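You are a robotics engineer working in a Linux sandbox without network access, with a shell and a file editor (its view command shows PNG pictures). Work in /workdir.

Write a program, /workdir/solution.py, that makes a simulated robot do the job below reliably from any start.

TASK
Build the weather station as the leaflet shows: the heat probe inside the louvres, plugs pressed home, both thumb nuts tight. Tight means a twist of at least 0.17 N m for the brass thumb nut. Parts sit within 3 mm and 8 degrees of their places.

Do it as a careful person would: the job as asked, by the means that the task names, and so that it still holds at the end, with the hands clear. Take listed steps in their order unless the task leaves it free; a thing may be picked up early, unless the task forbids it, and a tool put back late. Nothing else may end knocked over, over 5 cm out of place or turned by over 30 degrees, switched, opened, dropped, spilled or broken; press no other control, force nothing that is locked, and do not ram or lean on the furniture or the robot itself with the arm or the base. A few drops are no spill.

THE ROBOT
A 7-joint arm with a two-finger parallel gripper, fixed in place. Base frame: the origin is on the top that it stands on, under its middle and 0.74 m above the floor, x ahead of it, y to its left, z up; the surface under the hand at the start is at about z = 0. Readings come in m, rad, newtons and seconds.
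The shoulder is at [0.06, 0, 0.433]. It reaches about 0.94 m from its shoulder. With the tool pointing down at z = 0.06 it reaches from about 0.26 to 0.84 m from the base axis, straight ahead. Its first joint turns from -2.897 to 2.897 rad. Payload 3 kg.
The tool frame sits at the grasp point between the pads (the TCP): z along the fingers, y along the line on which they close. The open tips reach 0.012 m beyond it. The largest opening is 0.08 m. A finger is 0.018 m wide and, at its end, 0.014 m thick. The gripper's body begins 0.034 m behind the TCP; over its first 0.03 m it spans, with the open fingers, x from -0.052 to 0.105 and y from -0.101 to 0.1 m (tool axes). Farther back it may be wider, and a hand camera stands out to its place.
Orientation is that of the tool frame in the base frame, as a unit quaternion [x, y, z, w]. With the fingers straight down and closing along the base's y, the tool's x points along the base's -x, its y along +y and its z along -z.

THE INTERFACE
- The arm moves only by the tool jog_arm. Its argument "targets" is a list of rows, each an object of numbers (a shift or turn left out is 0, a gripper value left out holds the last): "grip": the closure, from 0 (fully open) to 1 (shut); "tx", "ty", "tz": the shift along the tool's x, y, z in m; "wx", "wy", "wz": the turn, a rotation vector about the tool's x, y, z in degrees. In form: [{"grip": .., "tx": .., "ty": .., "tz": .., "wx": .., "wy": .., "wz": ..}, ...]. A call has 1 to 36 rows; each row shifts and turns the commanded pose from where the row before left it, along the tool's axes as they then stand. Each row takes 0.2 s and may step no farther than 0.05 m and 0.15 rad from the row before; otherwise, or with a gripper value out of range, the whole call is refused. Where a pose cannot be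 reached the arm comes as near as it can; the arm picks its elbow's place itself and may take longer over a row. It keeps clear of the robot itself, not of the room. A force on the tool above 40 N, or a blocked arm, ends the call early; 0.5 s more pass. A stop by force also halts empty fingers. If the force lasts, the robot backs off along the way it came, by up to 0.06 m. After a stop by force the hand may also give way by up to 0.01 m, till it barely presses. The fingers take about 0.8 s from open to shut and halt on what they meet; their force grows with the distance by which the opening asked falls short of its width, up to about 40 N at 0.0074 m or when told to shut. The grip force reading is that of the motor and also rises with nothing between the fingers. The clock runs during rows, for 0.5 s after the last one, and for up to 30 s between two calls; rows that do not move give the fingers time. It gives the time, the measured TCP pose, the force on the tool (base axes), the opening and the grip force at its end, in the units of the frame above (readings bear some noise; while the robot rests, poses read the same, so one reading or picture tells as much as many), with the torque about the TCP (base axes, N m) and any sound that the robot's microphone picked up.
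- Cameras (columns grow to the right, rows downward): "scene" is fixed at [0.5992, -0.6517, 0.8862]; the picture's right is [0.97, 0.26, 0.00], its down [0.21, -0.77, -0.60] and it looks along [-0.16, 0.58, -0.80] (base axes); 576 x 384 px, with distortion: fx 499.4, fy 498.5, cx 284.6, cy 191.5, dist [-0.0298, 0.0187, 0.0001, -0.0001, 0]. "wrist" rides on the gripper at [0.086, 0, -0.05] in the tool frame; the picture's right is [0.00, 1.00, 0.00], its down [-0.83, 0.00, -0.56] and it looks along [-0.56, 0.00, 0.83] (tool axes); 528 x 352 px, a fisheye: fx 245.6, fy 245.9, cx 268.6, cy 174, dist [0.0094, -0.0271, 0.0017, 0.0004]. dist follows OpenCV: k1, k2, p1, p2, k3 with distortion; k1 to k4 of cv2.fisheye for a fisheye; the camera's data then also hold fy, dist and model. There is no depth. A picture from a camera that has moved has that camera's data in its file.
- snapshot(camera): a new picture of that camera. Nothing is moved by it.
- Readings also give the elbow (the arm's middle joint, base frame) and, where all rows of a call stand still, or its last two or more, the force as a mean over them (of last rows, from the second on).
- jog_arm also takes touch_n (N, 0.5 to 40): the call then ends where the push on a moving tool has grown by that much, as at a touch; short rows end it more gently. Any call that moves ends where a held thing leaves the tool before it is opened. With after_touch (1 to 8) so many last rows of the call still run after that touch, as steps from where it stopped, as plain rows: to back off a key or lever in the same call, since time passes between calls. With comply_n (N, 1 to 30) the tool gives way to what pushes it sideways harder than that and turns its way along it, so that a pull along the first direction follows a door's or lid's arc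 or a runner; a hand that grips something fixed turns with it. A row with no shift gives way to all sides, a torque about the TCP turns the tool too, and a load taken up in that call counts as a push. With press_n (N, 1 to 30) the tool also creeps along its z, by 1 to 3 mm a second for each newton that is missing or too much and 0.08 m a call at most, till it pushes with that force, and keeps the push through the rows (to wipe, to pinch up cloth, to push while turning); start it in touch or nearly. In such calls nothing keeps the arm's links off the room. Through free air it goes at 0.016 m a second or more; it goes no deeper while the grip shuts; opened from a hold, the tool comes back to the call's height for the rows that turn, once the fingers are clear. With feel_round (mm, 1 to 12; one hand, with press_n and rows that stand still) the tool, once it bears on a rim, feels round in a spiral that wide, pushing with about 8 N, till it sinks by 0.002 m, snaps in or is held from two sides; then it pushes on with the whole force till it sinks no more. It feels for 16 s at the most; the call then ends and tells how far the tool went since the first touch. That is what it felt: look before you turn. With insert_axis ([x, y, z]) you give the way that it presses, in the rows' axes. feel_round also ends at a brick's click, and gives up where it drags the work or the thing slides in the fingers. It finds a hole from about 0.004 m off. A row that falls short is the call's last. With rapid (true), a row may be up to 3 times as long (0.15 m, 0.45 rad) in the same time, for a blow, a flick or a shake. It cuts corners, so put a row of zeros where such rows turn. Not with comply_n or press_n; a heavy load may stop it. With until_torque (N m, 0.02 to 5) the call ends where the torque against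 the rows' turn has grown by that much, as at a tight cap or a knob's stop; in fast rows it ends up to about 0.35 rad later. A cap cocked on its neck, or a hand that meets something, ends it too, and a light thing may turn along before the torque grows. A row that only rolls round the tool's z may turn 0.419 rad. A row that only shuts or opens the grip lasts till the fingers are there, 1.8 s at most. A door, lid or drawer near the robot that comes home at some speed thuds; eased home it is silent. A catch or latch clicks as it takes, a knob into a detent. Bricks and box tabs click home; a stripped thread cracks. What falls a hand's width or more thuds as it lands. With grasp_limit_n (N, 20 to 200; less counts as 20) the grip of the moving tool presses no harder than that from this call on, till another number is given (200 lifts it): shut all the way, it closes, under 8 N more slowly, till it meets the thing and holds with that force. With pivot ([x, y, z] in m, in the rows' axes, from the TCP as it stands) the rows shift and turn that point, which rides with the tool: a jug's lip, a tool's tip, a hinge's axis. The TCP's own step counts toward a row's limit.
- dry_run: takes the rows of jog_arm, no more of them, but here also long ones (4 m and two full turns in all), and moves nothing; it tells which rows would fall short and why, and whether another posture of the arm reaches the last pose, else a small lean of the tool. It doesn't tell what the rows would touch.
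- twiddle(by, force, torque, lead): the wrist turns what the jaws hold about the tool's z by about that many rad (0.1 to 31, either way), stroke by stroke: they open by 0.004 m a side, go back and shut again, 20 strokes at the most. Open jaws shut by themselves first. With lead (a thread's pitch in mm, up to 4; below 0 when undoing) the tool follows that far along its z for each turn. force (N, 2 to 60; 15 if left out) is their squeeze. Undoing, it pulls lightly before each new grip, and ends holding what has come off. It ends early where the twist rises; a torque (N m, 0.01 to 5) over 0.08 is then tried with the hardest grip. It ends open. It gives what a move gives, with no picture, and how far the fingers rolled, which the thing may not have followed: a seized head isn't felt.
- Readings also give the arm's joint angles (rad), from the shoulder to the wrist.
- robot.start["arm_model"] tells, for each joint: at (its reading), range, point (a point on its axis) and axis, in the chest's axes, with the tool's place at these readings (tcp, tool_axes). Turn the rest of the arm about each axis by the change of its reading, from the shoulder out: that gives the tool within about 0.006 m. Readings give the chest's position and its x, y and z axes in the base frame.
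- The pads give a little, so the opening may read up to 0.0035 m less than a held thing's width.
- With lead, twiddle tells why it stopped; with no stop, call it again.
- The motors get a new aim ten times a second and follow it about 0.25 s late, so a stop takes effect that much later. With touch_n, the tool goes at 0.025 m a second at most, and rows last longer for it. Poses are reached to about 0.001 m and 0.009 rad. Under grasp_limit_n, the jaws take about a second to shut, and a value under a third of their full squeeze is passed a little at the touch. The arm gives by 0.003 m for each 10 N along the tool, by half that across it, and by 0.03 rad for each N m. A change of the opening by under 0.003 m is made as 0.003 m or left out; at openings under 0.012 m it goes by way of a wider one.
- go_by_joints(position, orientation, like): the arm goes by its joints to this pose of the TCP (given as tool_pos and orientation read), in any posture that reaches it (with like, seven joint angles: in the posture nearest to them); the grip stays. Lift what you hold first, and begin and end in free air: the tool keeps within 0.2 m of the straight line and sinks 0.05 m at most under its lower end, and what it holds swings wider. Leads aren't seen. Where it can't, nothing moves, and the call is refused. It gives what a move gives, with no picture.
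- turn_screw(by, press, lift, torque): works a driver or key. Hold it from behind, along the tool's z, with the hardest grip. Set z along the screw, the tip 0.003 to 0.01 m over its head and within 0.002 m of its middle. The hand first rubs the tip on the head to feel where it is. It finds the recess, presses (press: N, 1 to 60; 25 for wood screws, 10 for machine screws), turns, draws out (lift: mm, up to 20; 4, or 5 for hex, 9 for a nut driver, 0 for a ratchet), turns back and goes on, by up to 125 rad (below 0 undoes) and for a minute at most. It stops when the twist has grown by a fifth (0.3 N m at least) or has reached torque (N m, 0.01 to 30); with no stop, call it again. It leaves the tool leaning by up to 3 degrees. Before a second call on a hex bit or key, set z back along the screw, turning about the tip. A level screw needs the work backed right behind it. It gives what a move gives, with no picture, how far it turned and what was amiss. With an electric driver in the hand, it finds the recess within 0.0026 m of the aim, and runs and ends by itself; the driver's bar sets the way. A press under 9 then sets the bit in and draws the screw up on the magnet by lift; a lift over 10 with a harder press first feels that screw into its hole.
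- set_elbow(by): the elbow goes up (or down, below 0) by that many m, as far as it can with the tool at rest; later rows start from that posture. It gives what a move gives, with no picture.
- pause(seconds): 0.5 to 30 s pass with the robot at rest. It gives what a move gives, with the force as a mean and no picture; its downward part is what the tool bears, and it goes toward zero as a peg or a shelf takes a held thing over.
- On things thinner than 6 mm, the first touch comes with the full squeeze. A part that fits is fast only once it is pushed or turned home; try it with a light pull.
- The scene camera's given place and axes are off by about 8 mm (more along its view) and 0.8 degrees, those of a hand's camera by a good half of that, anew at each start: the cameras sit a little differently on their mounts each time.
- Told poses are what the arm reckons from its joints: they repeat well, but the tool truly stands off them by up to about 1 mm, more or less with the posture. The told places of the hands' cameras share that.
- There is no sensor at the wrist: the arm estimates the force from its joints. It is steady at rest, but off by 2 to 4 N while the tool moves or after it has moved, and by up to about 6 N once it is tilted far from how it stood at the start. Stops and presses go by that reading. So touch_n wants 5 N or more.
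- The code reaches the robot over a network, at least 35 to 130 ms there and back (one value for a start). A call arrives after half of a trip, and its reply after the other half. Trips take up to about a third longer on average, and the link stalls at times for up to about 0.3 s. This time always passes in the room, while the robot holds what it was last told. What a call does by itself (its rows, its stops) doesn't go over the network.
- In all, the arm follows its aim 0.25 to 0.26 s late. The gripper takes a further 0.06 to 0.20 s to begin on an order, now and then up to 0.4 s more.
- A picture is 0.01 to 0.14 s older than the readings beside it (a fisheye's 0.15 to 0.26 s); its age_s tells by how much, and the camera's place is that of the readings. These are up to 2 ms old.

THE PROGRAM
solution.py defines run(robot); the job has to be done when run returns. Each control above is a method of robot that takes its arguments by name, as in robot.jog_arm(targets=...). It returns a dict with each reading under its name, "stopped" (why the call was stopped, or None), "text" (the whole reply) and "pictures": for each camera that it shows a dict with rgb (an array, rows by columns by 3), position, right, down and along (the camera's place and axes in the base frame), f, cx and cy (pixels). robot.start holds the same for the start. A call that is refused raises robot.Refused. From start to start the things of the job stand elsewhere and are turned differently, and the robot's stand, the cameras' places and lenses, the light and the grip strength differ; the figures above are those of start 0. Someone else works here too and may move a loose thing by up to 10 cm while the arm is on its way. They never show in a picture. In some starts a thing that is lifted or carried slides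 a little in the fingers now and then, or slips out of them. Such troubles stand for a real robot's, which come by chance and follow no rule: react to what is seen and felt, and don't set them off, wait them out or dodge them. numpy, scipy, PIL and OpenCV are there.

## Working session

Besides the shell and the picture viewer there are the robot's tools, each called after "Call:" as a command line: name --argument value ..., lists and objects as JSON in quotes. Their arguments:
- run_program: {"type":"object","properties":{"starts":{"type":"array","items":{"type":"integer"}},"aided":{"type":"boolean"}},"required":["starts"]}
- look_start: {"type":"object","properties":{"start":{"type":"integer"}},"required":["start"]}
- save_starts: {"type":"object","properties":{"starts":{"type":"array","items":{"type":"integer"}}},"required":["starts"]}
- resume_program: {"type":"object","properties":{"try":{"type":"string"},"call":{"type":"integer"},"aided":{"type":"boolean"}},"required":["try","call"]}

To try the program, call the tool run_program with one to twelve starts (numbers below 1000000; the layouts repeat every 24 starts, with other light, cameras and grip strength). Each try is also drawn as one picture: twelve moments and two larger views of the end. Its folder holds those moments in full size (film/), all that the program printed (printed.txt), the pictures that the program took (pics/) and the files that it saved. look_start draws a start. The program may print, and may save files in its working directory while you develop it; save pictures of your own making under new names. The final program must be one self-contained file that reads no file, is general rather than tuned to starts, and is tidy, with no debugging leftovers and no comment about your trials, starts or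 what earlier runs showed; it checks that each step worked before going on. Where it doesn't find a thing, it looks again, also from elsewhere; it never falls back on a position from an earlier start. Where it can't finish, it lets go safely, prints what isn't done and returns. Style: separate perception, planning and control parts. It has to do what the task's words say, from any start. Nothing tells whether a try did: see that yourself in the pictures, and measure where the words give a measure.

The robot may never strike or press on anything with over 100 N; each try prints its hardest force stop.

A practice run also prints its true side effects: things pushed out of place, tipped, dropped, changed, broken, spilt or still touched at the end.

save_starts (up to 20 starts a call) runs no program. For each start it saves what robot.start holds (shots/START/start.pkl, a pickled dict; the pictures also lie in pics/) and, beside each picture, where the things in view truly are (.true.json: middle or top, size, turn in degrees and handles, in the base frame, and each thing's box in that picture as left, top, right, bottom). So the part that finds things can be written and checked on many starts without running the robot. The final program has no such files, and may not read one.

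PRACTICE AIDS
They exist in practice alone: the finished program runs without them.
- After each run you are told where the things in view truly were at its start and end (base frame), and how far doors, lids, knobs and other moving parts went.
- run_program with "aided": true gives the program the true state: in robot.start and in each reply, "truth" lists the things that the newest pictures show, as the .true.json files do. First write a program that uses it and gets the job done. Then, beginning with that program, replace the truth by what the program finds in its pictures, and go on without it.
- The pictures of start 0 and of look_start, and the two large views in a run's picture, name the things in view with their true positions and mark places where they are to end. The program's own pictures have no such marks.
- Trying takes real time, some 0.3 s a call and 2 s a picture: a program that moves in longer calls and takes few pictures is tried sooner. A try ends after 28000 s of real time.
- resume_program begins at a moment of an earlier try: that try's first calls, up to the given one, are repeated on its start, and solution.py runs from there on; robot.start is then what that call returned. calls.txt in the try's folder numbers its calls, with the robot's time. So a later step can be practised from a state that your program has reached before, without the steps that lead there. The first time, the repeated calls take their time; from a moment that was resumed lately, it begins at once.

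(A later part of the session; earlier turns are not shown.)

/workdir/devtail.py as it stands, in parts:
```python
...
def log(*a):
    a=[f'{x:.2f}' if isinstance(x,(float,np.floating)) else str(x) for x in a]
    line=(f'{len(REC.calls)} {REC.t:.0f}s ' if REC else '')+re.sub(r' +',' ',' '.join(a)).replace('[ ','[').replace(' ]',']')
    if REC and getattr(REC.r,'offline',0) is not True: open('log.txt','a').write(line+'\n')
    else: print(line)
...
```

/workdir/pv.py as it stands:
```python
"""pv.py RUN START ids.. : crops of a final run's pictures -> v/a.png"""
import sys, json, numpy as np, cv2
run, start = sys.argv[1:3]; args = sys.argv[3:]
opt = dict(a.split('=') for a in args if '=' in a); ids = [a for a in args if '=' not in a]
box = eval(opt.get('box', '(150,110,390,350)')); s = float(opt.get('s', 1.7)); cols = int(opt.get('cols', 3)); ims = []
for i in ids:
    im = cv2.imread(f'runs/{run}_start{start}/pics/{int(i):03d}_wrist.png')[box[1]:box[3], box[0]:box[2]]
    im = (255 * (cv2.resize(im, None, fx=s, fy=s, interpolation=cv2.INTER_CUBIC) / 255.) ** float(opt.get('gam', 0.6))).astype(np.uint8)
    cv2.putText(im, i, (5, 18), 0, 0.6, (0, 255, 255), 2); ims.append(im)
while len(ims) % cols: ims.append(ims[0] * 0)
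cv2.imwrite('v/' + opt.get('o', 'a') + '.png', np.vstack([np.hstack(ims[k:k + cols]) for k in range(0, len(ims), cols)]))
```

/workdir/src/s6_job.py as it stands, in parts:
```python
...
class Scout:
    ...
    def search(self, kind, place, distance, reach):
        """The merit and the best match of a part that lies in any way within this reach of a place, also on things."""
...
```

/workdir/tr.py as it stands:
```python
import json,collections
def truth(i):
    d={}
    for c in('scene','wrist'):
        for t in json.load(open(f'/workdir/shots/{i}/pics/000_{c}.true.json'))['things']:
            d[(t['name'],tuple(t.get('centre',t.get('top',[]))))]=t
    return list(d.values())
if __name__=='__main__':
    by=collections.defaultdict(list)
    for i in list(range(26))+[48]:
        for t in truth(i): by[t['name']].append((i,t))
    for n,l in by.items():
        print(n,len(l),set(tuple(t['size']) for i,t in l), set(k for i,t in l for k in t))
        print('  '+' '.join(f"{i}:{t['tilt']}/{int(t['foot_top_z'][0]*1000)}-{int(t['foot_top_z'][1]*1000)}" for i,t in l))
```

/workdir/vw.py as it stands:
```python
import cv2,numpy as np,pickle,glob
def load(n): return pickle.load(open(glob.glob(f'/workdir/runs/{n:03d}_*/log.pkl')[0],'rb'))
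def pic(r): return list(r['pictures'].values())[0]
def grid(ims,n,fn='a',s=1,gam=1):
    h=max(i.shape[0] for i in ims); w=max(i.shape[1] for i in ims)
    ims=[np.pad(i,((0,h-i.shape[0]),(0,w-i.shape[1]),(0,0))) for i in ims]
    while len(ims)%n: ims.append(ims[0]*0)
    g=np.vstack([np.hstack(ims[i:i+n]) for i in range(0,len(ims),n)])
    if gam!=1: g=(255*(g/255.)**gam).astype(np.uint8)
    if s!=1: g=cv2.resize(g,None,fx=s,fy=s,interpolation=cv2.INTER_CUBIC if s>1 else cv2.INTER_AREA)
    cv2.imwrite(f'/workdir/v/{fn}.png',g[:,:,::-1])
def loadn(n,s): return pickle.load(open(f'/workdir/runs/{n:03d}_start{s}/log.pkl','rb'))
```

View /workdir/v/a.png

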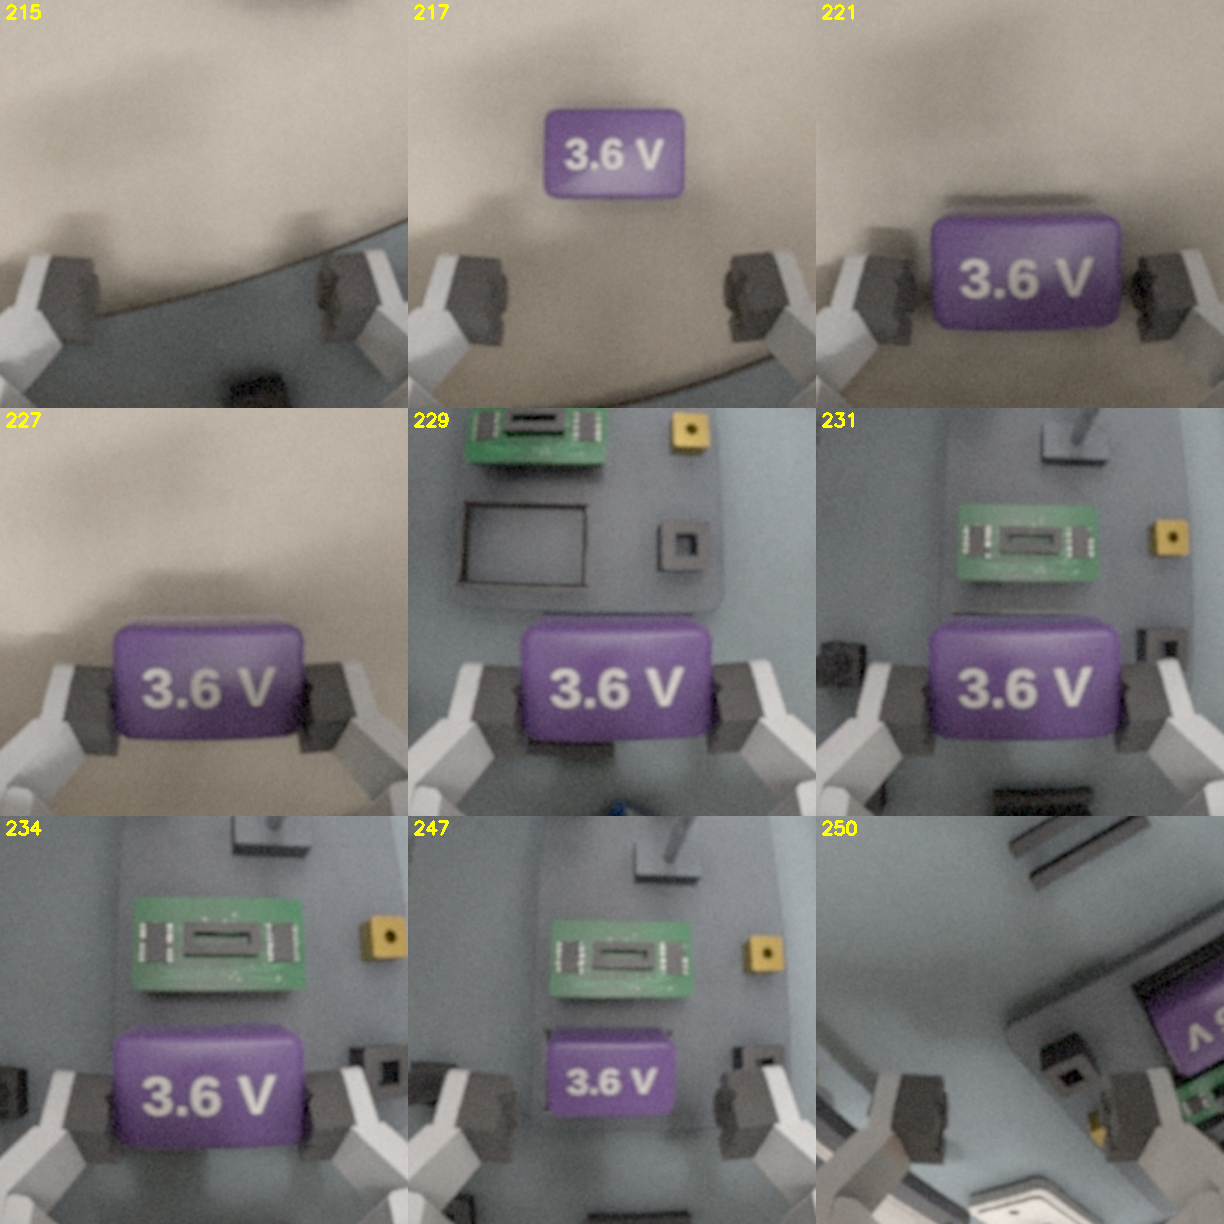

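```bash
cd /workdir; python pv.py 025 192 247 250 252 255 box='(140,100,470,352)' s=1.9 cols=2; ls runs/025_start192/pics | grep png | awk -F_ '$1>250 && $1<300 || $1>690{printf "%s ", $1}'; for i in 221 227 231 234 247; do cat runs/025_start192/pics/${i}_wrist.json | cut -c1-150; echo; done; grep -n "CELL" src/s[1-4]*.py
```

```text
252 255 261 265 267 269 279 281 284 290 292 294 297 691 693 696 698 700 702 704 706 708 710 713 719 721 723 725 744 746 749 755 757 759 761 778 780 783 790 792 794 796 815 817 820 826 828 830 832 847 849 851 854 860 862 864 866 879 881 {"position": [0.3883, -0.3455, 0.1159], "right": [-0.4811, 0.8767, -0.0016], "down": [0.8723, 0.4785, -0.1006], "along": [-0.0874, -0.0498, -0.995], "

{"position": [0.387, -0.3448, 0.1499], "right": [-0.481, 0.8766, -0.0016], "down": [0.8724, 0.4785, -0.1003], "along": [-0.0872, -0.0497, -0.995], "f"

{"position": [0.4917, -0.1291, 0.1883], "right": [0.6909, 0.7213, 0.0487], "down": [0.7142, -0.6707, -0.1998], "along": [-0.1115, 0.1729, -0.9786], "f

{"position": [0.4943, -0.1301, 0.1582], "right": [0.6977, 0.7152, 0.041], "down": [0.7021, -0.6713, -0.2373], "along": [-0.1422, 0.1944, -0.9705], "f"

{"position": [0.4962, -0.1336, 0.1854], "right": [0.6935, 0.719, 0.0469], "down": [0.7032, -0.6612, -0.2613], "along": [-0.1568, 0.2141, -0.9641], "f"

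src/s2_models.py:226:CELL = Kind("cell pack", cell_shape(), 2,
src/s2_models.py:230:CELL_PRINT = ([(-2.2, -14), (-3.4, -11.5), (-2, -9), (0.3, -11.5), (2.6, -8.7), (4.5, -11.5), (3, -14.3)],
src/s2_models.py:304:          Seat(CELL, BASE, (122, -24, 8), 7, False), Seat(RADIO, LOGGER, (0, 0, 17.1), 6.5)]
src/s3_vision.py:433:    CELL = np.array([3, 3, 7]) * MM
src/s3_vision.py:439:        self.counts = np.r_[np.int32(2 * np.asarray(half_size) / self.CELL[:2]), 9 + lifts]
src/s3_vision.py:441:        self.cells = np.float32(apply(self.frame, indices * self.CELL))
src/s3_vision.py:489:            cells = np.int32(np.round(apply(pose, np.vstack([skin, marks[chosen], marks[chosen]])) / cls.CELL))
src/s3_vision.py:505:        rim = int(0.8 * kind.shape.radius / self.CELL[0])
src/s3_vision.py:625:    strokes = np.vstack([np.linspace(a, b, 4) for stroke in CELL_PRINT for a, b in zip(stroke, stroke[1:])])
src/s3_vision.py:728:    if thing and kind is CELL:
```

View /workdir/v/a.png

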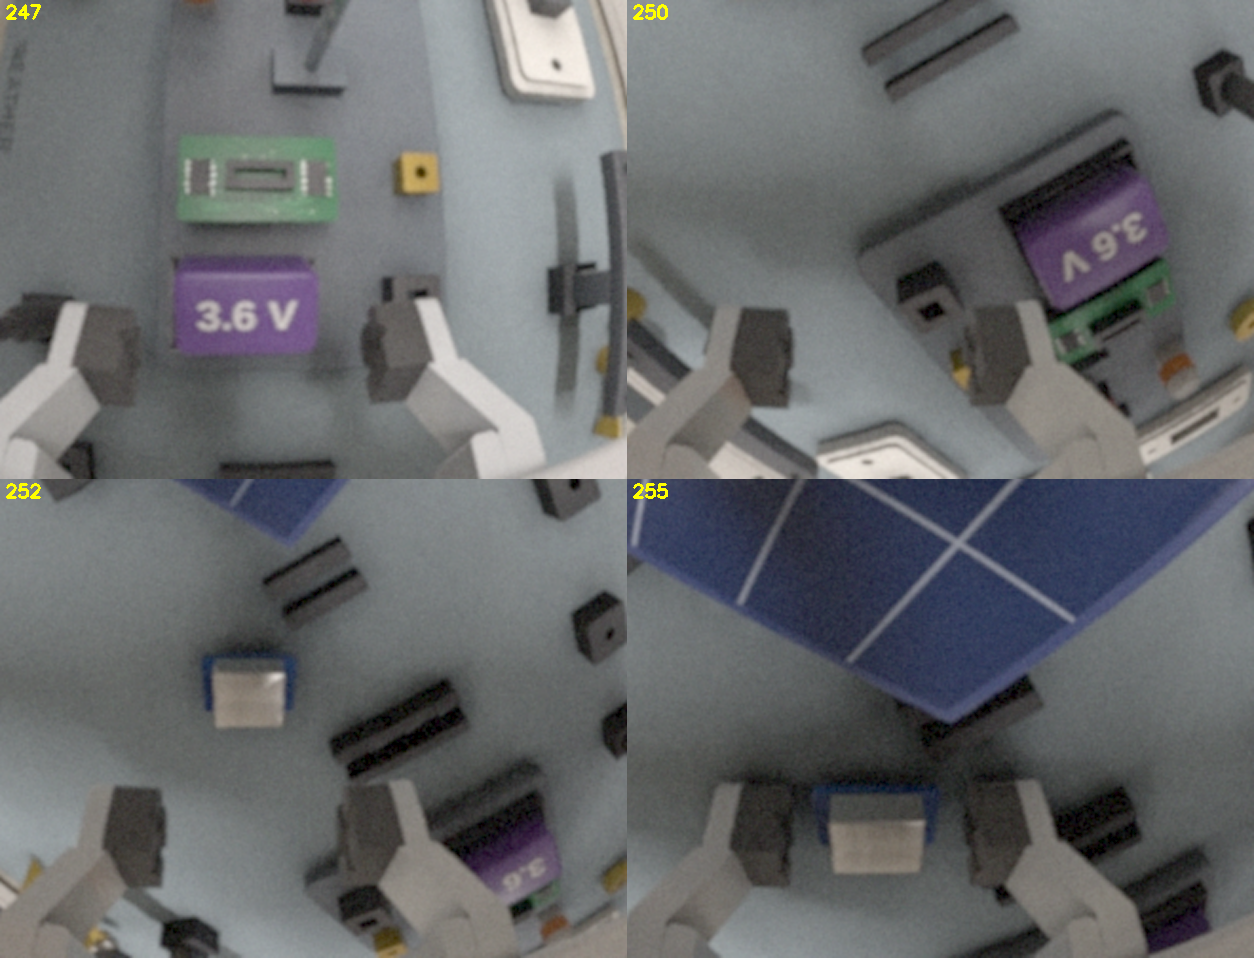

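```bash
cd /workdir; python pv.py 025 211 765 768 774 778 781 783 806 808 810 box='(130,60,410,340)' s=1.5; grep -n "def measure_held" -A48 src/s3_vision.py; sed -n 218,234p src/s2_models.py; grep -n "def cell_shape" -A10 src/s2_models.py; grep -n "AERIAL" src/s[2-4]*.py; nproc; for n in 015 016 017 018 019 020 021 022 023 024 025; do d=$(ls -d runs/${n}_start* 2>/dev/null); [ -n "$d" ] && echo $n $(echo $d | wc -w) $(for x in $d; do stat -c %y $x/solution.py | cut -c12-16; done | sort | head -1) $(for x in $d; do stat -c %y $x/calls.txt | cut -c12-16; done | sort | tail -1) $(for x in $d; do wc -l < $x/calls.txt; done | tr '\n' ' '); done
```

```text
640:def measure_held(held, pictures, gap):
641-    """How well the held part shows and where it is in the tool's frame.
642-
643-    It most likely sits firm.  Else it has rather slid down or up than swivelled or slid in any other way.
644-    If it hardly shows in any of these places, it is looked for farther down.
645-    """
646-    def rated(seen, oddness):
647-        score, moved = likeness(seen, last, fingers)[0], (seen.pose @ inverse(held.pose))[:3, 3] * [1, 0, 1] / MM
648-        score = min(score, 1.6 * score - 0.36) if oddness > 0.02 else score
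649-        oddness += 0.004 * abs(moved @ up) + 0.015 * max(norm(np.cross(moved, up)) - 1, 0) + (moved @ ray / 18) ** 2
650-        return score - oddness - 0.2 * angle_between(seen.pose, held.pose), seen
651-
652-    up, ray = pictures[-1].tool[2, :3], unit(pictures[-1].camera.mount[:3, 3])
653-    pictures, fingers = [picture.in_hand() for picture in pictures], [Thing(fingers_at(round(gap / MM + 1)), np.eye(4))]
654-    last, to_part = pictures[-1:], np.kron(np.eye(2), held.pose[:3, :3].T)
655-    firm = to_part @ doubt((0.25, 0.7, 0.2), (0.5, 0.5, 1.2))
656-    sunk = climb(held, last, np.c_[firm, to_part @ np.r_[4 * MM * up, 0 * X]], fingers, rounds=3)
657-    finds = [rated(fit(held, pictures, firm, fingers, (6, 4, 3, 2, 2)), 0),
658-             rated(fit(sunk, last, firm, fingers, (3, 2, 2)), 0.02)]
659-    for swivel, slide in ((0, 2.5), (0, 6), (-25, 1.5), (25, 1.5)):
660-        slid = climb(held.at(turn(Y * swivel * DEG) @ held.pose), last, to_part @ doubt((slide, 0.5, slide), (1, 8, 1)),
661-                     fingers, rounds=6, tries=400)
662-        finds.append(rated(fit(slid, last, to_part @ doubt(1, (1, 4, 1.5)), fingers, (3, 2, 2)), 0.05))
663-    score, seen = max(finds, key=lambda entry: entry[0])
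664-    if score < 0.4:
665-        lower = [seen.at(shift(-up * drop * MM) @ seen.pose) for drop in range(3, 15)]
666-        finds = [(score, seen)] + [(likeness(low, last, fingers)[0] - 0.06, low) for low in lower]
667-        score, seen = max(finds, key=lambda entry: entry[0])
668-    log("held", np.array([find[0] for find in finds]), mmdeg(held, seen, np.eye(4))); show("held", seen, pictures[-1:], fingers[:0])  #DEV
669-    return score, held.at(seen.twin_near(held.pose))
670-
671-
672-def measure_host(host, pictures, others):
673-    """The exact pose of a thing that bears a seat, which may be some mm from where it is thought to be."""
674-    slid = climb(host, pictures, doubt((3, 3, 0.5), (0.01, 0.01, 1)), others, rounds=5, tries=400)
675-    finds = [fit(guess, pictures, doubt(1, 0.7), others) for guess in (host, slid)]
676-    return finds[np.argmax([likeness(seen, pictures, others)[0] for seen in finds] - np.array([0, 0.04]))]
677-
678-
679-def measure_nut(seated, pictures, others):
680-    """The nut that belongs in this pose, where it stands on its rod, or None if it does not show there."""
681-    nuts = [fit(seated.at(shift(Z * height * MM) @ seated.pose), pictures,
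682-                doubt((1.2, 1.2, 2), 0.5), others, (7, 5, 3, 2))
683-            for height in (0, 3, 6, 9)]
684-    score, nut = max(((likeness(nut, pictures, others)[0], nut) for nut in nuts), key=lambda entry: entry[0])
685-    log("nut", score, mmdeg(seated, nut)[:3], vs_truth(nut)); show("nut", nut, pictures, others)  #DEV
686-    return nut if score > 0.3 else None
687-
688-
                                       turned("steel", (19, 17), (23, 17), (26.3, 14))]),
               24, (Pinch((0, 0, 17), 19), Pinch((0, 0, 21.5), 19, cost=0.4)))
PROBE = Kind("heat probe", Shape([plug_pin("steel", 4, 10), turned("red", (10, 14), (43.5, 14), (45.5, 12.6)),
                                  turned("beige", (45.5, 10.6), (60.7, 10), (62.7, 7.6))]),
             24, (Pinch((0, 0, 35), 14), Pinch((0, 0, 44), 14, cost=0.4)))
LOGGER = Kind("logger board", logger_shape(), 2,
              (Pinch((0, 0, 15), 28, (0,)), Pinch((0, 0, 19.5), 28, (0,), 0.3), Pinch((0, 0, 15), 52, (90,)),
               Pinch((0, 0, 19.5), 52, (90,), 0.3)))
CELL = Kind("cell pack", cell_shape(), 2,
            (Pinch((0, 0, 20), 28, (0,)), Pinch((0, 0, 11), 28, (0,), 1), Pinch((0, 0, 11), 44, (90,), 1))
            + tuple(Pinch((x, 0, 20.5), 44, (90,), abs(x) / 20) for x in (0, -7, 7)))
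# The strokes of the print on the cell pack's top, as (x, y).
CELL_PRINT = ([(-2.2, -14), (-3.4, -11.5), (-2, -9), (0.3, -11.5), (2.6, -8.7), (4.5, -11.5), (3, -14.3)],
              [(4, -6.2), (4.6, -6.2)], [(-3.8, 7.5), (0.5, 9.1), (4.8, 10.7), (0.5, 12.2), (-3.8, 13.8)],
              [(-2.5, 1.5), (-3.4, -0.7), (-1.5, -3.3), (2, -3.6), (4.5, -0.8), (2.2, 1.8), (-0.3, -0.8), (1, -3.4)])
RADIO = Kind("radio module", Shape([tapered("brass", (0, 1.3, 14.3), (1.5, 3, 16), (6.5, 3, 16)),
                                    box("blue", 18, 26, 6.5, 8.2, radius=1.5), box("steel", 17.2, 18, 8.2, 15.6)]),
156:def cell_shape():
157-    levels = [(2.8 * (1 - np.cos(angle)), 2.8 * (1 - np.sin(angle))) for angle in np.linspace(0.15, np.pi / 2, 4)]
158-    levels += [(22 - z, inset) for z, inset in levels[::-1]]
159-    return Shape([Solid("purple", [oblong(28 - 2 * inset, 44 - 2 * inset, z, radius=2.8 - inset)
160-                                   for z, inset in levels])])
161-
162-
163-def logger_shape():
164-    chips = [box("black", 11.8, 9.4, 16.6, 18, (0, y)) for y in (-17.4, 17.4)]
165-    return Shape([tapered("brass", (0, 1.7, 21.7), (1.8, 4, 24), (8, 4, 24)), box("black", 26, 50, 8, 15),
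166-                  box("green", 28, 52, 15, 16.6, radius=2), box("black", 8.8, 21.7, 16.6, 23.3)] + chips,
src/s2_models.py:255:AERIAL = Kind("stub aerial", Shape([plug_pin("brass", 5, 11), turned("black", (11, 12.6), (32, 12.6), (37.4, 8)),
src/s2_models.py:277:               in ((PROBE, ROUND_HOLDERS), (AERIAL, ROUND_HOLDERS),
src/s2_models.py:308:         + [Seat(SOLAR, BASE, (122, 36, 9), 13), Seat(AERIAL, BASE, (76, 40, 9), 11),
2
015 4 11:26 00:00 116 1031 177 1047
016 1 12:32 00:00 861
017 8 13:41 00:00 1139 25 25 1316 25 1358 1496 940
018 6 16:19 00:00 1180 574 1114 1172 1195 349
019 8 19:12 00:00 1293 712 776 989 915 834 441
020 6 22:49 00:00 854 1121 707 899 1286 727
021 10 00:50 00:00 808 759 837 752 935 825 748 769 780
022 1 02:12 00:00 43
023 10 02:17 00:00 874 868 821 755 783 819 764 1202 816 895
024 10 04:11 00:00 802 754 800 874 823 785 1549 904 719 826
025 10 06:08 00:00 824 850 890 727 823 852 765 848 885 744stat: cannot statx 'runs/019_start113/calls.txt': No such file or directory
bash: runs/019_start113/calls.txt: No such file or directory
stat: cannot statx 'runs/021_start149/calls.txt': No such file or directory
bash: runs/021_start149/calls.txt: No such file or directory
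```

View /workdir/v/a.png

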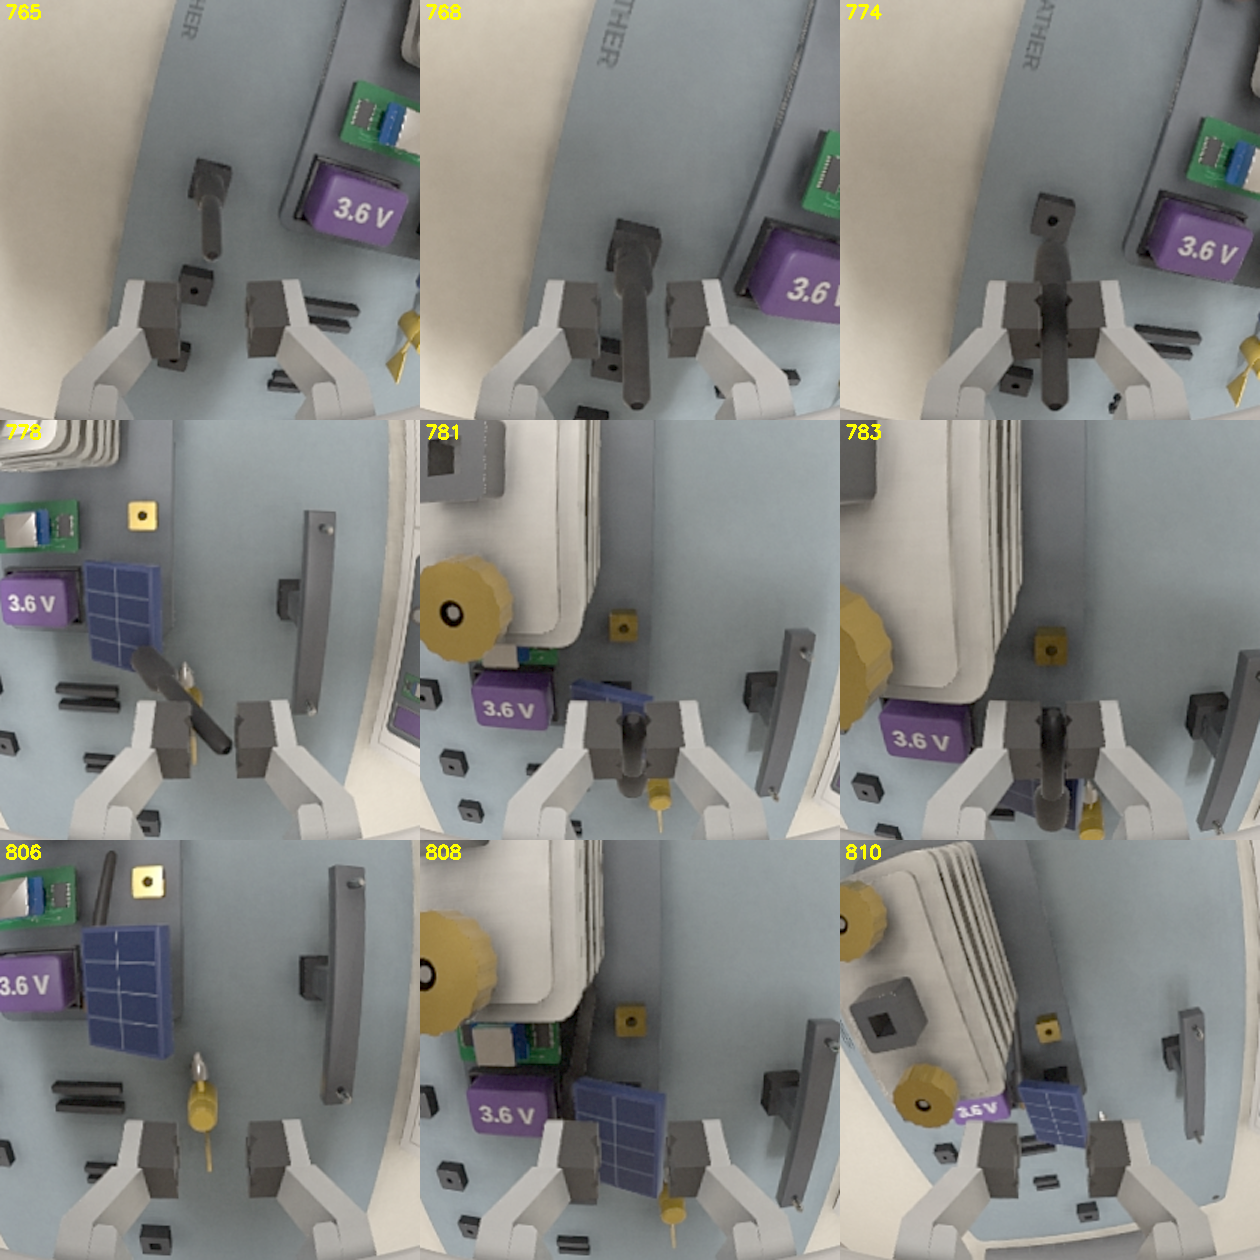

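```bash
cd /workdir; cat dv.py | head -70; grep -m3 -n " held " runs/024_start191/log.txt; grep -m3 -n -i "step\|checkpoint" runs/024_start191/log.txt; python - <<'E'
import glob,re
lows=[];n=0
for f in sorted(glob.glob('runs/02[0-4]_start*/log.txt')):
    L=open(f).read().splitlines(); cur='';seq=[]
    out=[]
    for l in L:
        if ' take ' in l:
            cur=l.split(' take ')[1][:14]
        if ' held ' in l:
            m=re.search(r'held \[([^\]]*)\] \[([^\]]*)\]',l)
            if not m: continue
            sc=max(map(float,m.group(1).replace(',',' ').split())); n+=1
            if sc<0.3: lows.append((f[5:17],l.split()[0],cur,sc))
            if 'cell' in cur: v=list(map(float,m.group(2).replace(',',' ').split())); out.append(f'{sc:.2f}:({v[0]:.1f},{v[2]:.1f},r{v[4]:.1f})')
        if 'cell' in cur and (' poke ' in l or ' after ' in l): out.append(re.sub(r'\s+',' ',l.split(' ',2)[2])[:62])
    print(f[5:17],' '.join(o for o in out if 'poke' not in o)[:260])
print(n,len(lows)); print(lows)
E
```

```text
import os; os.environ['OPENBLAS_NUM_THREADS']='1'
import glob,time,pickle,sys
for f in sorted(glob.glob('/workdir/src/s[0-9]*.py')): exec(compile(open(f).read(),f,'exec'))
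from vw import load,loadn,pic,grid
import tr
np.set_printoptions(suppress=True,linewidth=170,precision=3)
NAMES={'purple cell pack':CELL,'screen louvre':LOUVRE,'screen roof':ROOF,'cup wheel':CUP_WHEEL,'wind vane':VANE,'heat probe':PROBE,'smoke sniffer':SNIFFER,'logger board':LOGGER,'radio module':RADIO,'brass thumb nut':NUT,'cross arm':CROSS_ARM,'stub aerial':AERIAL,'solar panel':SOLAR}
def toolof(r):
    T=shift(r['tool_pos']); T[:3,:3]=Rotation.from_quat(r['orientation']).as_matrix(); return T
def tframe(T):
    hp=[t for t in T if t['name']=='heat probe'][0]
    return shift(hp['centre'][0],hp['centre'][1],0)@turn(Z*hp['yaw']*DEG)
def alltruth(L):
    d={}
    for r in L:
        for t in r.get('truth',[]): d[(t['name'],tuple(t.get('centre',[])))]=t
    return list(d.values())
def tthing(t):
    k=NAMES[t['name']]; P=turn(Z*t['yaw']*DEG); return Thing(k,placed(P,t['centre']-apply(P,k.shape.centre)))
def overlay(p,things,others=(),size=360,pad=12,whole=False,gam=0.7):
    if whole: s=size; M=np.array([[s,0,(s-1)/2],[0,s,(s-1)/2]],float); sz=tuple(np.int32(p.camera.size*s))
    else:
        al=np.clip(np.vstack([p.pixels(apply(t.pose,t.shape.corners)) for t in things[:1]]),0,p.camera.size)
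        c=(al.min(0)+al.max(0))/2; s=-size/((al.max(0)-al.min(0)).max()+2*pad); M=np.array([[s,0,size/2-s*c[0]],[0,s,size/2-s*c[1]]]); sz=(size,size)
    im=cv2.warpAffine(p.rgb,M,sz,flags=cv2.INTER_CUBIC); im=(255*(im/255.)**gam).astype(np.uint8)
    for i,t in enumerate(things):
        uv=p.pixels(apply(t.pose,Sight(t,p,[o for o in list(things)+list(others) if o is not t]).marks[0]))
        for q in uv*s+M[:,2]: cv2.circle(im,(int(q[0]*8),int(q[1]*8)),5,(0,255,255) if i==0 or whole else (255,0,255),-1,cv2.LINE_AA,3)
    return im
def label(im,t,y=12): cv2.putText(im,t,(2,y),0,0.42,(255,0,0),1,cv2.LINE_AA); return im
def survey10(s):
    L=loadn(10,s); cam=Camera(pic(L[0]),toolof(L[0]['last'])); c=pickle.load(open('/workdir/cal10.pkl','rb'))[s]
    cam.mount,cam.gains=c[:2]; P=[Picture(cam,pic(r),0.08) for r in L]; T=alltruth(L); F=tframe(T)
    mat=Thing(MAT,F@shift(-0.15,0.115,0))
    for p in P: p.mat=mat
    return P,mat,Thing(BASE,c[3][0][1]),T
def ortho(P,T,ra,rb,z,s=2,st=20,a=X,b=Y,n=Z,power=6):
    u,v=np.meshgrid(np.arange(*ra,1/s),np.arange(*rb,1/s)); W=apply(T,(u[...,None]*a+v[...,None]*b+z*n)*MM); acc=0; ws=1e-9
    for p in P:
        q=p.pixels(W); w=(sample(p.usable,q)*(0.25/norm(W-p.pose[:3,3]))**power)[...,None]; acc=acc+w*sample(p.rgb,q,cv2.INTER_CUBIC); ws=ws+w
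    im=(255*(acc/ws/255.)**0.7).astype(np.uint8); g=im.copy()
    for x in range(ra[0],ra[1],st): cv2.line(g,(int((x-ra[0])*s),0),(int((x-ra[0])*s),3000),(255,0,0))
    for x in range(rb[0],rb[1],st): cv2.line(g,(0,int((x-rb[0])*s)),(3000,int((x-rb[0])*s)),(255,0,0))
    im=cv2.addWeighted(im,.8,g,.2,0)
    for x in range(ra[0],ra[1],st): cv2.putText(im,str(x),(int((x-ra[0])*s),12),0,0.36,(255,255,0))
    for x in range(rb[0],rb[1],st): cv2.putText(im,str(x),(0,int((x-rb[0])*s)),0,0.36,(255,255,0))
    return im

def against(t,T):
    c=[u for u in T if NAMES.get(u['name']) is t.kind]
    if not c: return 'no truth'
    u=min(c,key=lambda u:norm(t.centre-u['centre'])); z=apply(t.pose,t.shape.corners)[:,2]
    return f"d={((t.centre-u['centre'])*1000).round(1)} yaw {wrap(heading_of(t.pose)/DEG-u['yaw'],360/t.kind.symmetry):.1f} tilt {tilt_of(t.pose)/DEG:.1f}/{u['tilt']} foot {(z.min()-u['foot_top_z'][0])*1000:.1f}"
ORDER=[ROOF]+[LOUVRE]*5+[CELL,LOGGER,SOLAR,PROBE,VANE,NUT,NUT,CROSS_ARM,CUP_WHEEL,AERIAL,SNIFFER,RADIO]

OPT={}
exec(compile(open('/workdir/devtail.py').read(),'devtail.py','exec'))
class Run:
    def __init__(s,n,st):
        s.dir=glob.glob(f'/workdir/runs/{n:03d}_*start{st}')[0]; R=pickle.load(open(s.dir+'/rec.pkl','rb')); s.start,s.calls,s.marks=R['start'],R['calls'],R['marks']
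        s.cam=Camera(s.start['pictures']['wrist'],toolof(s.start)); s.states=[m for m in s.marks if m[0]=='state']; s.shows=[m for m in s.marks if m[0]=='show']; s.mat=None
        s.shots=[i+1 for i,c in enumerate(s.calls) if c[0]=='snapshot']
        if s.states: S=s.states[0][2]; s.cam.mount,s.cam.gains,s.cam.told_mount,s.mat=S['mount'],S['gains'],S['told'],unpk(S['mat'])
    def rgb(s,n): return cv2.imread(sorted([f for f in glob.glob(s.dir+'/pics/*.png') if '/000_' not in f],key=lambda f:int(f.split('/')[-1].split('_')[0]))[-len(s.shots):][s.shots.index(n)])[:,:,::-1].copy()
    def reading(s,n): return next((c[2] for c in s.calls[:n][::-1] if 'tool_pos' in c[2]),s.start)
    def pic(s,n): return Picture(s.cam,dict(s.calls[n-1][2]['pictures']['wrist'],rgb=s.rgb(n),n=n),toolof(s.reading(n)),s.reading(n)['finger_gap'],s.mat)
    def truth(s,n): return s.calls[n-1][2].get('truth',[])
    def state(s,n): return [m for m in s.states if m[1]<=n][-1][2]
    def shown(s,m):
        P=[]
14:38 93s held [0.54 0.54 0.48 0.48 0.26 0.49] [0.4 0.2 -0.3 0.2 0.3 0.1]
15:43 110s held [0.63 0.6 0.56 0.56 0.25 0.56] [0.2 -0.1 -0.3 1.3 -0.3 0.4]
17:45 113s held [0.62 0.6 0.55 0.56 0.3 0.55] [0.2 -0. -0.1 0.2 -0.1 0.1]
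020_start124 
020_start125 
020_start127 
020_start137 
020_start143 
020_start145 
021_start147 
021_start149 
021_start150 
021_start153 
021_start154 
021_start163 
021_start165 
021_start166 
021_start167 
021_start168 
023_start152 
023_start155 
023_start156 
023_start157 
023_start158 
023_start159 
023_start160 
023_start162 
023_start164 
023_start173 
024_start174 
024_start175 
024_start176 
024_start177 
024_start185 
024_start186 
024_start191 
024_start193 
024_start194 
024_start196 
2017 22
[('023_start152', '724', 'cost 0.75 w 8 ', 0.28), ('023_start152', '726', 'cost 0.75 w 8 ', 0.22), ('023_start152', '733', 'cost 0.75 w 8 ', 0.25), ('023_start152', '746', 'cost 0.75 w 8 ', 0.22), ('023_start152', '759', 'cost 0.75 w 8 ', 0.2), ('023_start152', '766', 'cost 0.75 w 8 ', 0.24), ('023_start162', '920', 'cost 0.76 w 8 ', 0.26), ('023_start162', '922', 'cost 0.76 w 8 ', 0.24), ('023_start162', '929', 'cost 0.76 w 8 ', 0.24), ('023_start162', '936', 'cost 0.76 w 8 ', 0.24), ('023_start162', '943', 'cost 0.76 w 8 ', 0.23), ('023_start162', '950', 'cost 0.76 w 8 ', 0.23), ('023_start162', '956', 'cost 0.76 w 8 ', 0.27), ('023_start162', '959', 'cost 0.76 w 8 ', 0.24), ('023_start162', '965', 'cost 0.76 w 8 ', 0.26), ('023_start162', '968', 'cost 0.76 w 8 ', 0.21), ('023_start162', '974', 'cost 0.76 w 8 ', 0.26), ('023_start162', '977', 'cost 0.76 w 8 ', 0.26), ('023_start162', '983', 'cost 0.76 w 8 ', 0.16), ('023_start162', '986', 'cost 0.76 w 8 ', 0.18), ('023_start162', '992', 'cost 0.76 w 8 ', 0.15), ('024_start185', '801', 'cost 1.00 w 16', 0.26)]
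```

```bash
cd /workdir; sed -n 70,90p dv.py; grep -n "^def fit" -A42 src/s3_vision.py; grep -n "^def doubt" -A8 src/s3_vision.py; grep -n "^def climb" -A22 src/s3_vision.py; grep -n "^def likeness" -A26 src/s3_vision.py; grep -n "^def read_print" -A16 src/s3_vision.py; grep -n "^class Picture" -A62 src/s3_vision.py; grep -n "^def plan_set_downs" -A32 src/s4*.py; python - <<'E'
import glob,re
for f in sorted(glob.glob('runs/02[1-4]_start*/log.txt')):
    L=open(f).read().splitlines(); out=[]; res=None
    for l in L:
        if ' take ' in l: out=[l.split()[0]+' '+l.split(' take ')[1][10:14]]
        if ' held ' in l:
            m=re.search(r'held \[([^\]]*)\] \[([^\]]*)\]',l)
            s=list(map(float,m.group(1).split())); v=list(map(float,m.group(2).split())); out.append(f'{max(s):.2f}/{s.index(max(s))}({v[0]:.1f},{v[2]:.1f},r{v[4]:.1f})')
        if ' poke ' in l: poke=l.split(' poke ')[1]
        if ' after ' in l and int(l.split()[0])>100 and ('w 44' in out[0] or 'w 28' in out[0]): print(f[5:8],f[14:17],' '.join(out),'|',poke,'|',l.split(' after ')[1].split(']')[0]); break
E
```

```text
        P=[]
        for n,tool,gap,load in m[4]:
            p=s.pic(n)
            if np.allclose(tool,np.eye(4)): p=p.in_hand()
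            p.load=[unpk(l) for l in load]; P.append(p)
        return unpk(m[3]),P,[unpk(o) for o in m[5]],unpk(m[6])
    def sheet(s,a,b,cols=3,sc=0.7): grid([label(s.rgb(n),str(n)) for n in s.shots if a<=n<=b],cols,s=sc,gam=0.8)
def bench_of(R,n):
    st=R.state(n); b=Bench(unpk(st['mat'])); b.loose=[unpk(t) for t in st['loose']]; b.built={SEATS[i]:t for i,t in st['built'].items()}; b.base=unpk(st['base']); return b
361:def fit(thing, pictures, spread, others=(), reaches=(5, 4, 3, 2, 2), expected=None):
362-    """Lays the thing's edges on those in the pictures, given that it is within the spread of its expected pose."""
363-    expected, centre = thing.pose if expected is None else expected, thing.shape.centre
364-    stiffness = np.linalg.inv(spread @ spread.T)
365-    for reach in reaches:
366-        matrix, pull = stiffness.copy(), -stiffness @ step_between(expected, thing.pose, centre)
367-        for sight in sights_of(thing, pictures, others):
368-            more_matrix, more_pull = sight.equations(reach)
369-            matrix, pull = matrix + more_matrix, pull + more_pull
370-        thing = thing.at(nudged(thing.pose, np.linalg.solve(matrix, pull), centre))
371-    return thing
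372-
373-
374-def find_base(mat, pictures):
375-    """The base, or None.  The mat's ends are often unclear, so it is looked for all along the mat."""
376-    bases = [climb(Thing(BASE, mat.pose @ shift(X * along) @ BASE_ON_MAT), pictures,
377-                   doubt((16, 14, 3), (0.01, 0.01, 2)), rounds=3, tries=1500) for along in np.arange(-0.16, 0.17, 0.04)]
378-    base = max(bases, key=lambda base: likeness(base, pictures)[0])
379-    base = fit(climb(base, pictures, doubt(3, 0.6)), pictures, doubt(6, 1))
380-    return base if likeness(base, pictures)[0] > 0.35 else None
381-
382-
383-def find_pads(pictures):
384-    """The open fingers' pads where pictures in the tool's frame show them."""
385-    return fit(climb(Thing(OPEN_PADS, np.eye(4)), pictures, doubt(5, 0.3), rounds=6, tries=400),
386-               pictures, doubt(5, 0.6))
387-
388-
389-def calibrate(camera, base, pictures):
390-    """Corrects the camera's mount so that all pictures agree about the open fingers and the base; gives the base.
391-
392-    The base is first fitted to each picture alone.  Then the mount, the base's pose and a small
393-    error of the arm for each picture are chosen to explain those fits.
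394-    """
395-    def record(thing, picture):
396-        root = np.linalg.cholesky(Sight(thing, picture).equations(2)[0] + np.eye(6)).T
397-        return picture.tool, inverse(picture.pose) @ thing.pose, root
398-
399-    def residuals(values):
400-        mount_step, base_step, *tool_steps = values.reshape(-1, 6)
401-        mount, pose = nudged(camera.told_mount, mount_step, 0 * X), nudged(base.pose, base_step, centre)
402-        misses = [root @ step_between(nudged(tool, step, 0 * X) @ mount @ seen, pose, centre)
403-                  for (tool, seen, root), step in zip(records, tool_steps)]
339:def doubt(shifts, turns):
340-    """Standard errors of a pose, as a matrix whose columns are independent ways to be wrong."""
341-    return np.diag(np.r_[np.broadcast_to(shifts, 3) * MM, np.broadcast_to(turns, 3) * DEG])
342-
343-
344-def climb(thing, pictures, spread, others=(), rounds=4, tries=200):
345-    """Shakes a rough pose within the spread and keeps what looks most like the pictures."""
346-    chance, centre = np.random.default_rng(0), thing.shape.centre
347-    for number in range(rounds):
344:def climb(thing, pictures, spread, others=(), rounds=4, tries=200):
345-    """Shakes a rough pose within the spread and keeps what looks most like the pictures."""
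346-    chance, centre = np.random.default_rng(0), thing.shape.centre
347-    for number in range(rounds):
348-        steps = chance.normal(size=(tries, spread.shape[1])) @ spread.T * 0.65 ** number
349-        steps[0] = 0
350-        poses = np.tile(np.eye(4), (tries, 1, 1))
351-        poses[:, :3, :3] = Rotation.from_rotvec(steps[:, 3:]).as_matrix()
352-        poses[:, :3, 3] = centre + steps[:, :3] - poses[:, :3, :3] @ centre
353-        poses = thing.pose @ poses
354-        scores = np.zeros(tries)
355-        for sight in sights_of(thing, pictures, others):
356-            scores += sight.length * (sight.edge_likeness(poses, soft=True) + 0.3 * sight.paint_likeness(poses))
357-        thing = thing.at(poses[scores.argmax()])
358-    return thing
359-
360-
361-def fit(thing, pictures, spread, others=(), reaches=(5, 4, 3, 2, 2), expected=None):
362-    """Lays the thing's edges on those in the pictures, given that it is within the spread of its expected pose."""
363-    expected, centre = thing.pose if expected is None else expected, thing.shape.centre
364-    stiffness = np.linalg.inv(spread @ spread.T)
365-    for reach in reaches:
366-        matrix, pull = stiffness.copy(), -stiffness @ step_between(expected, thing.pose, centre)
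331:def likeness(thing, pictures, others=()):
332-    """How well the pictures bear out the thing's edges and its paints: each up to 1, less if little of it shows."""
333-    sights, poses = sights_of(thing, pictures, others), thing.pose[None]
334-    total = sum((sight.length * np.r_[sight.edge_likeness(poses), sight.paint_likeness(poses)] for sight in sights),
335-                np.zeros(2))
336-    return total / np.hypot(sum(sight.length for sight in sights), 150)
337-
338-
339-def doubt(shifts, turns):
340-    """Standard errors of a pose, as a matrix whose columns are independent ways to be wrong."""
341-    return np.diag(np.r_[np.broadcast_to(shifts, 3) * MM, np.broadcast_to(turns, 3) * DEG])
342-
343-
344-def climb(thing, pictures, spread, others=(), rounds=4, tries=200):
345-    """Shakes a rough pose within the spread and keeps what looks most like the pictures."""
346-    chance, centre = np.random.default_rng(0), thing.shape.centre
347-    for number in range(rounds):
348-        steps = chance.normal(size=(tries, spread.shape[1])) @ spread.T * 0.65 ** number
349-        steps[0] = 0
350-        poses = np.tile(np.eye(4), (tries, 1, 1))
351-        poses[:, :3, :3] = Rotation.from_rotvec(steps[:, 3:]).as_matrix()
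352-        poses[:, :3, 3] = centre + steps[:, :3] - poses[:, :3, :3] @ centre
353-        poses = thing.pose @ poses
354-        scores = np.zeros(tries)
355-        for sight in sights_of(thing, pictures, others):
356-            scores += sight.length * (sight.edge_likeness(poses, soft=True) + 0.3 * sight.paint_likeness(poses))
357-        thing = thing.at(poses[scores.argmax()])
623:def read_print(cell, pictures):
624-    """The cell pack turned so that its print lies where it shows; its box looks the same four ways round."""
625-    strokes = np.vstack([np.linspace(a, b, 4) for stroke in CELL_PRINT for a, b in zip(stroke, stroke[1:])])
626-    ink, blank = np.c_[strokes, np.full(len(strokes), 22)] * MM, oblong(17, 36, 22, radius=2) * MM
627-    inks = ink + np.array(list(itertools.product(*[np.linspace(-2.4, 2.4, 9)] * 2, [0])))[:, None] * MM
628-
629-    def contrast(pose):
630-        facing = [picture for picture in pictures if unit(picture.pose[:3, 3] - cell.centre) @ pose[:3, 2] > 0.35]
631-        return np.mean([sample(picture.tones, picture.pixels(apply(pose, inks)))[..., 0].mean(1).max()
632-                        - np.median(sample(picture.tones, picture.pixels(apply(pose, blank)))[:, 0])
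633-                        for picture in facing] or [0.17])
634-
635-    poses = [nudged(cell.pose, np.r_[0 * X, np.pi * axis], cell.shape.centre) for axis in (0 * X, X, Y, Z)]
636-    log("print", np.array([contrast(pose) for pose in poses]))  #DEV
637-    return cell.at(max(poses, key=contrast))
638-
639-
94:class Picture:
95-    """One picture, taken with the tool in this pose, and the maps of colours and edges that are drawn from it."""
96-
97-    def __init__(self, camera, data, tool, gap, mat=None, held=None):
98-        self.camera, self.data, self.rgb, self.tool, self.gap, self.mat = camera, data, data["rgb"], tool, gap, mat
99-        self.load = [held.at(self.tool @ held.pose)] if held else []
100-        self.paint_maps = {}
101-
102-    def renewed(self, mat):
103-        """The picture as it is read with the camera's latest data and with the mat in this place."""
104-        return Picture(self.camera, self.data, self.tool, self.gap, mat)
105-
106-    def in_hand(self):
107-        """The picture in the tool's frame, where the fingers and what they hold stand still."""
108-        picture = self.renewed(self.mat.at(inverse(self.tool) @ self.mat.pose))
109-        picture.tool, picture.usable = np.eye(4), self.camera.field
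110-        return picture
111-
112-    @property
113-    def pose(self):
114-        return self.tool @ self.camera.mount
115-
116-    def pixels(self, points):
117-        return self.camera.pixels(apply(inverse(self.pose).astype(points.dtype), points))
118-
119-    def covered(self, shape, pose):
120-        """A mask of the pixels that a shape in this pose fills."""
121-        view, rays = inverse(pose) @ self.pose, self.camera.rays[1::3, 1::3]
122-        hidden = shape.hides(view[:3, 3], apply(view, 2 * rays.reshape(-1, 3)))
123-        return cv2.resize(np.uint8(hidden).reshape(rays.shape[:2]), tuple(self.camera.size)) > 0
124-
125-    @cached_property
126-    def usable(self):
127-        """1 where the picture shows the room, 0 on the robot and outside the lens's circle."""
128-        hand = Shape(hand_shape(round(self.gap / MM)).solids[:7])
129-        robot = self.covered(STAND.shape, np.eye(4)) | self.covered(hand, self.tool)
130-        return self.camera.field * cv2.erode(np.uint8(~robot), np.ones((7, 7)))
131-
132-    @cached_property
133-    def sharp(self):
134-        return blurred(self.rgb, 0.6)
135-
136-    @cached_property
137-    def grain(self):
138-        """The usual step between neighbouring pixels where there is no edge."""
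139-        return max(np.median(norm(self.sharp[:, 1:] - self.sharp[:, :-1])[self.usable[:, 1:] > 0]), 1.0)
140-
141-    @cached_property
142-    def edge_map(self):
143-        """The doubled direction of the edge at each pixel, as long as the edge is distinct."""
144-        smooth = blurred(self.rgb, 0.9)
145-        right, down = (cv2.Sobel(smooth, -1, *order, scale=1 / 8) for order in ((1, 0), (0, 1)))
146-        rr, rd, dd = (np.einsum("ijk,ijk->ij", a, b) for a, b in ((right, right), (right, down), (down, down)))
147-        scale = np.maximum(rr + dd, 0.5 * cv2.dilate(rr + dd, np.ones((3, 3)))) + 6 + self.grain ** 2
148-        return np.stack([dd - rr, -2 * rd], -1) * (self.usable / scale)[..., None]
149-
150-    @cached_property
151-    def soft_edge_map(self):
152-        return blurred(self.edge_map, 1.6)
153-
154-    def grounds(self):
155-        """Masks of where the mat and the table would show if nothing lay on them."""
156-        pose = np.float32(inverse(self.mat.pose) @ self.pose)
331:def plan_set_downs(held, gap, room, kinematics):
332-    """Tool poses for laying the held part on a free spot, best first.  If it topples, its top is to be in reach."""
333-    def at_top(tool):
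334-        part = held.at(tool @ held.pose)
335-        return shift(part.centre + Z * 15 * MM) @ turn(Z * np.arctan2(*part.pose[1::-1, 2])) @ turn(Y * 30 * DEG) @ DOWN
336-
337-    def costs_of(tools):
338-        return pose_costs([(tool, gap) for tool in tools],
339-                          lambda tool, gap: room.crowding(tool, gap, Z), room, kinematics)
340-
341-    options = [(cost, turn(Z * heading * DEG) @ tool)
342-               for cost, tool in layings(held, gap) for heading in range(0, 360, 30)]
343-    for spot in room.free_spots(kinematics)[:30:3]:
344-        tools = [shift(spot) @ tool for _, tool in options]
345-        costs = [cost for cost, _ in options] + costs_of(tools) + np.minimum(costs_of(map(at_top, tools)), 3)
346-        yield from (tools[k] for k in np.argsort(costs)[:4] if costs[k] < np.inf)
347-
348-
349-def plan_presses(part, room, kinematics):
350-    """Tool poses in which the shut fingers bear on the top of a part that stands in its socket, best first."""
351-    heights = np.arange(0, 0.1, 0.5 * MM)
352-    top = heights[part.shape.distance(heights[:, None] * Z) < 0].max()
353-    tools = [part.pose @ shift(Z * top) @ turn(Z * heading * DEG) @ turn(Y * pitch * DEG) @ DOWN @ shift(-Z * FINGERTIP)
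354-             for heading in range(0, 360, 30) for pitch in (-12, 0, 12, 25)]
355-    costs = pose_costs([(tool, 0) for tool in tools], lambda tool, gap: room.crowding(tool, gap, Z), room, kinematics)
356-    return [tools[k] for k in np.argsort(costs) if costs[k] < np.inf]
357-
358-
359-def plan_way_out(tool, gap, held, room):
360-    """The direction in which the hand best gets clear: straight up, or else back along itself."""
361-    def space(way):
362-        return sum(min(room.clearance(shift(way * back * MM) @ tool, gap, held), 2 * MM) for back in range(4, 45, 8))
363-
021 147 163 w 44 0.72/0(-0.1,0.1,r1.0) 0.73/0(-0.2,0.0,r0.6) 0.69/0(-0.1,-0.0,r-0.1) | [0.03 -0.37 0.38] 0.34 | 0.67 [0.1 -0. -0.2 -0.1 0.4 0.1
021 149 131 w 44 0.67/0(-0.3,-0.2,r-0.1) 0.61/1(1.0,-0.2,r-0.1) 0.62/0(-0.0,0.1,r0.0) | [-0.2 0.47 -1.2] 0.24 | 0.61 [-0.4 -0. 0.1 0.3 -0. 0.2
021 150 133 w 44 0.65/0(-0.0,0.2,r0.5) 0.67/0(-0.2,0.2,r1.0) 0.69/0(-0.3,0.0,r0.7) | [0.09 0.47 0.14] 0.47 | 0.72 [-0. 0.1 -0.2 -0. 0.3 -0.
021 153 136 w 44 0.68/0(-0.0,0.2,r0.3) 0.63/0(-0.3,0.1,r0.3) 0.64/0(-0.2,0.1,r0.1) | [0.06 0.21 -0.68] 0.04 | 0.65 [-0. 0.3 0. -0.2 0. -0.1
021 154 133 w 44 0.72/5(-1.2,1.0,r1.2) 0.67/0(-0.0,0.1,r0.9) 0.68/0(0.1,0.2,r0.6) | [0.37 0.39 -0.44] 0.34 | 0.56 [-0. 0.2 0.1 -0. 0.1 0.2
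021 163 129 w 44 0.53/0(0.0,0.1,r0.2) 0.63/0(-0.3,0.1,r0.1) 0.60/0(-0.1,0.1,r-0.0) | [0.41 0.69 -0.24] 0.06 | 0.65 [0.1 0.2 -0.1 0. 0. 0.1
021 165 189 w 44 0.69/2(-2.7,0.5,r-8.8) 0.64/0(0.1,-0.1,r-0.2) 0.68/0(-0.0,-0.2,r-0.5) | [2.81 0.02 0.21] 0.35 | 0.69 [0.2 -0.2 -0.1 -0.1 0. 0.2
021 166 165 w 44 0.66/0(-0.2,-0.1,r0.0) 0.71/0(-0.2,0.2,r-0.0) 0.65/0(-0.3,0.1,r-0.2) | [-0.11 0.38 0.42] 0.19 | 0.66 [0.1 0.4 -0. -0.1 -0. -0.1
021 167 140 w 44 0.59/0(-0.0,0.1,r-0.3) 0.56/0(-0.1,0.3,r-1.0) 0.64/0(-0.1,-0.0,r-0.2) | [0.62 -0.43 -0.04] 0.58 | 0.58 [0.4 -0.2 0.4 0.3 0.1 -0.1
021 168 160 w 44 0.65/5(-0.3,0.6,r7.9) 0.55/0(-0.0,0.1,r0.6) 0.60/0(-0.0,0.0,r0.3) | [0.1 0.3 1.05] 0.20 | 0.65 [0.2 -0.1 -0.1 0. 0.2 0.1Traceback (most recent call last):
  File "<stdin>", line 8, in <module>
AttributeError: 'NoneType' object has no attribute 'group'
```

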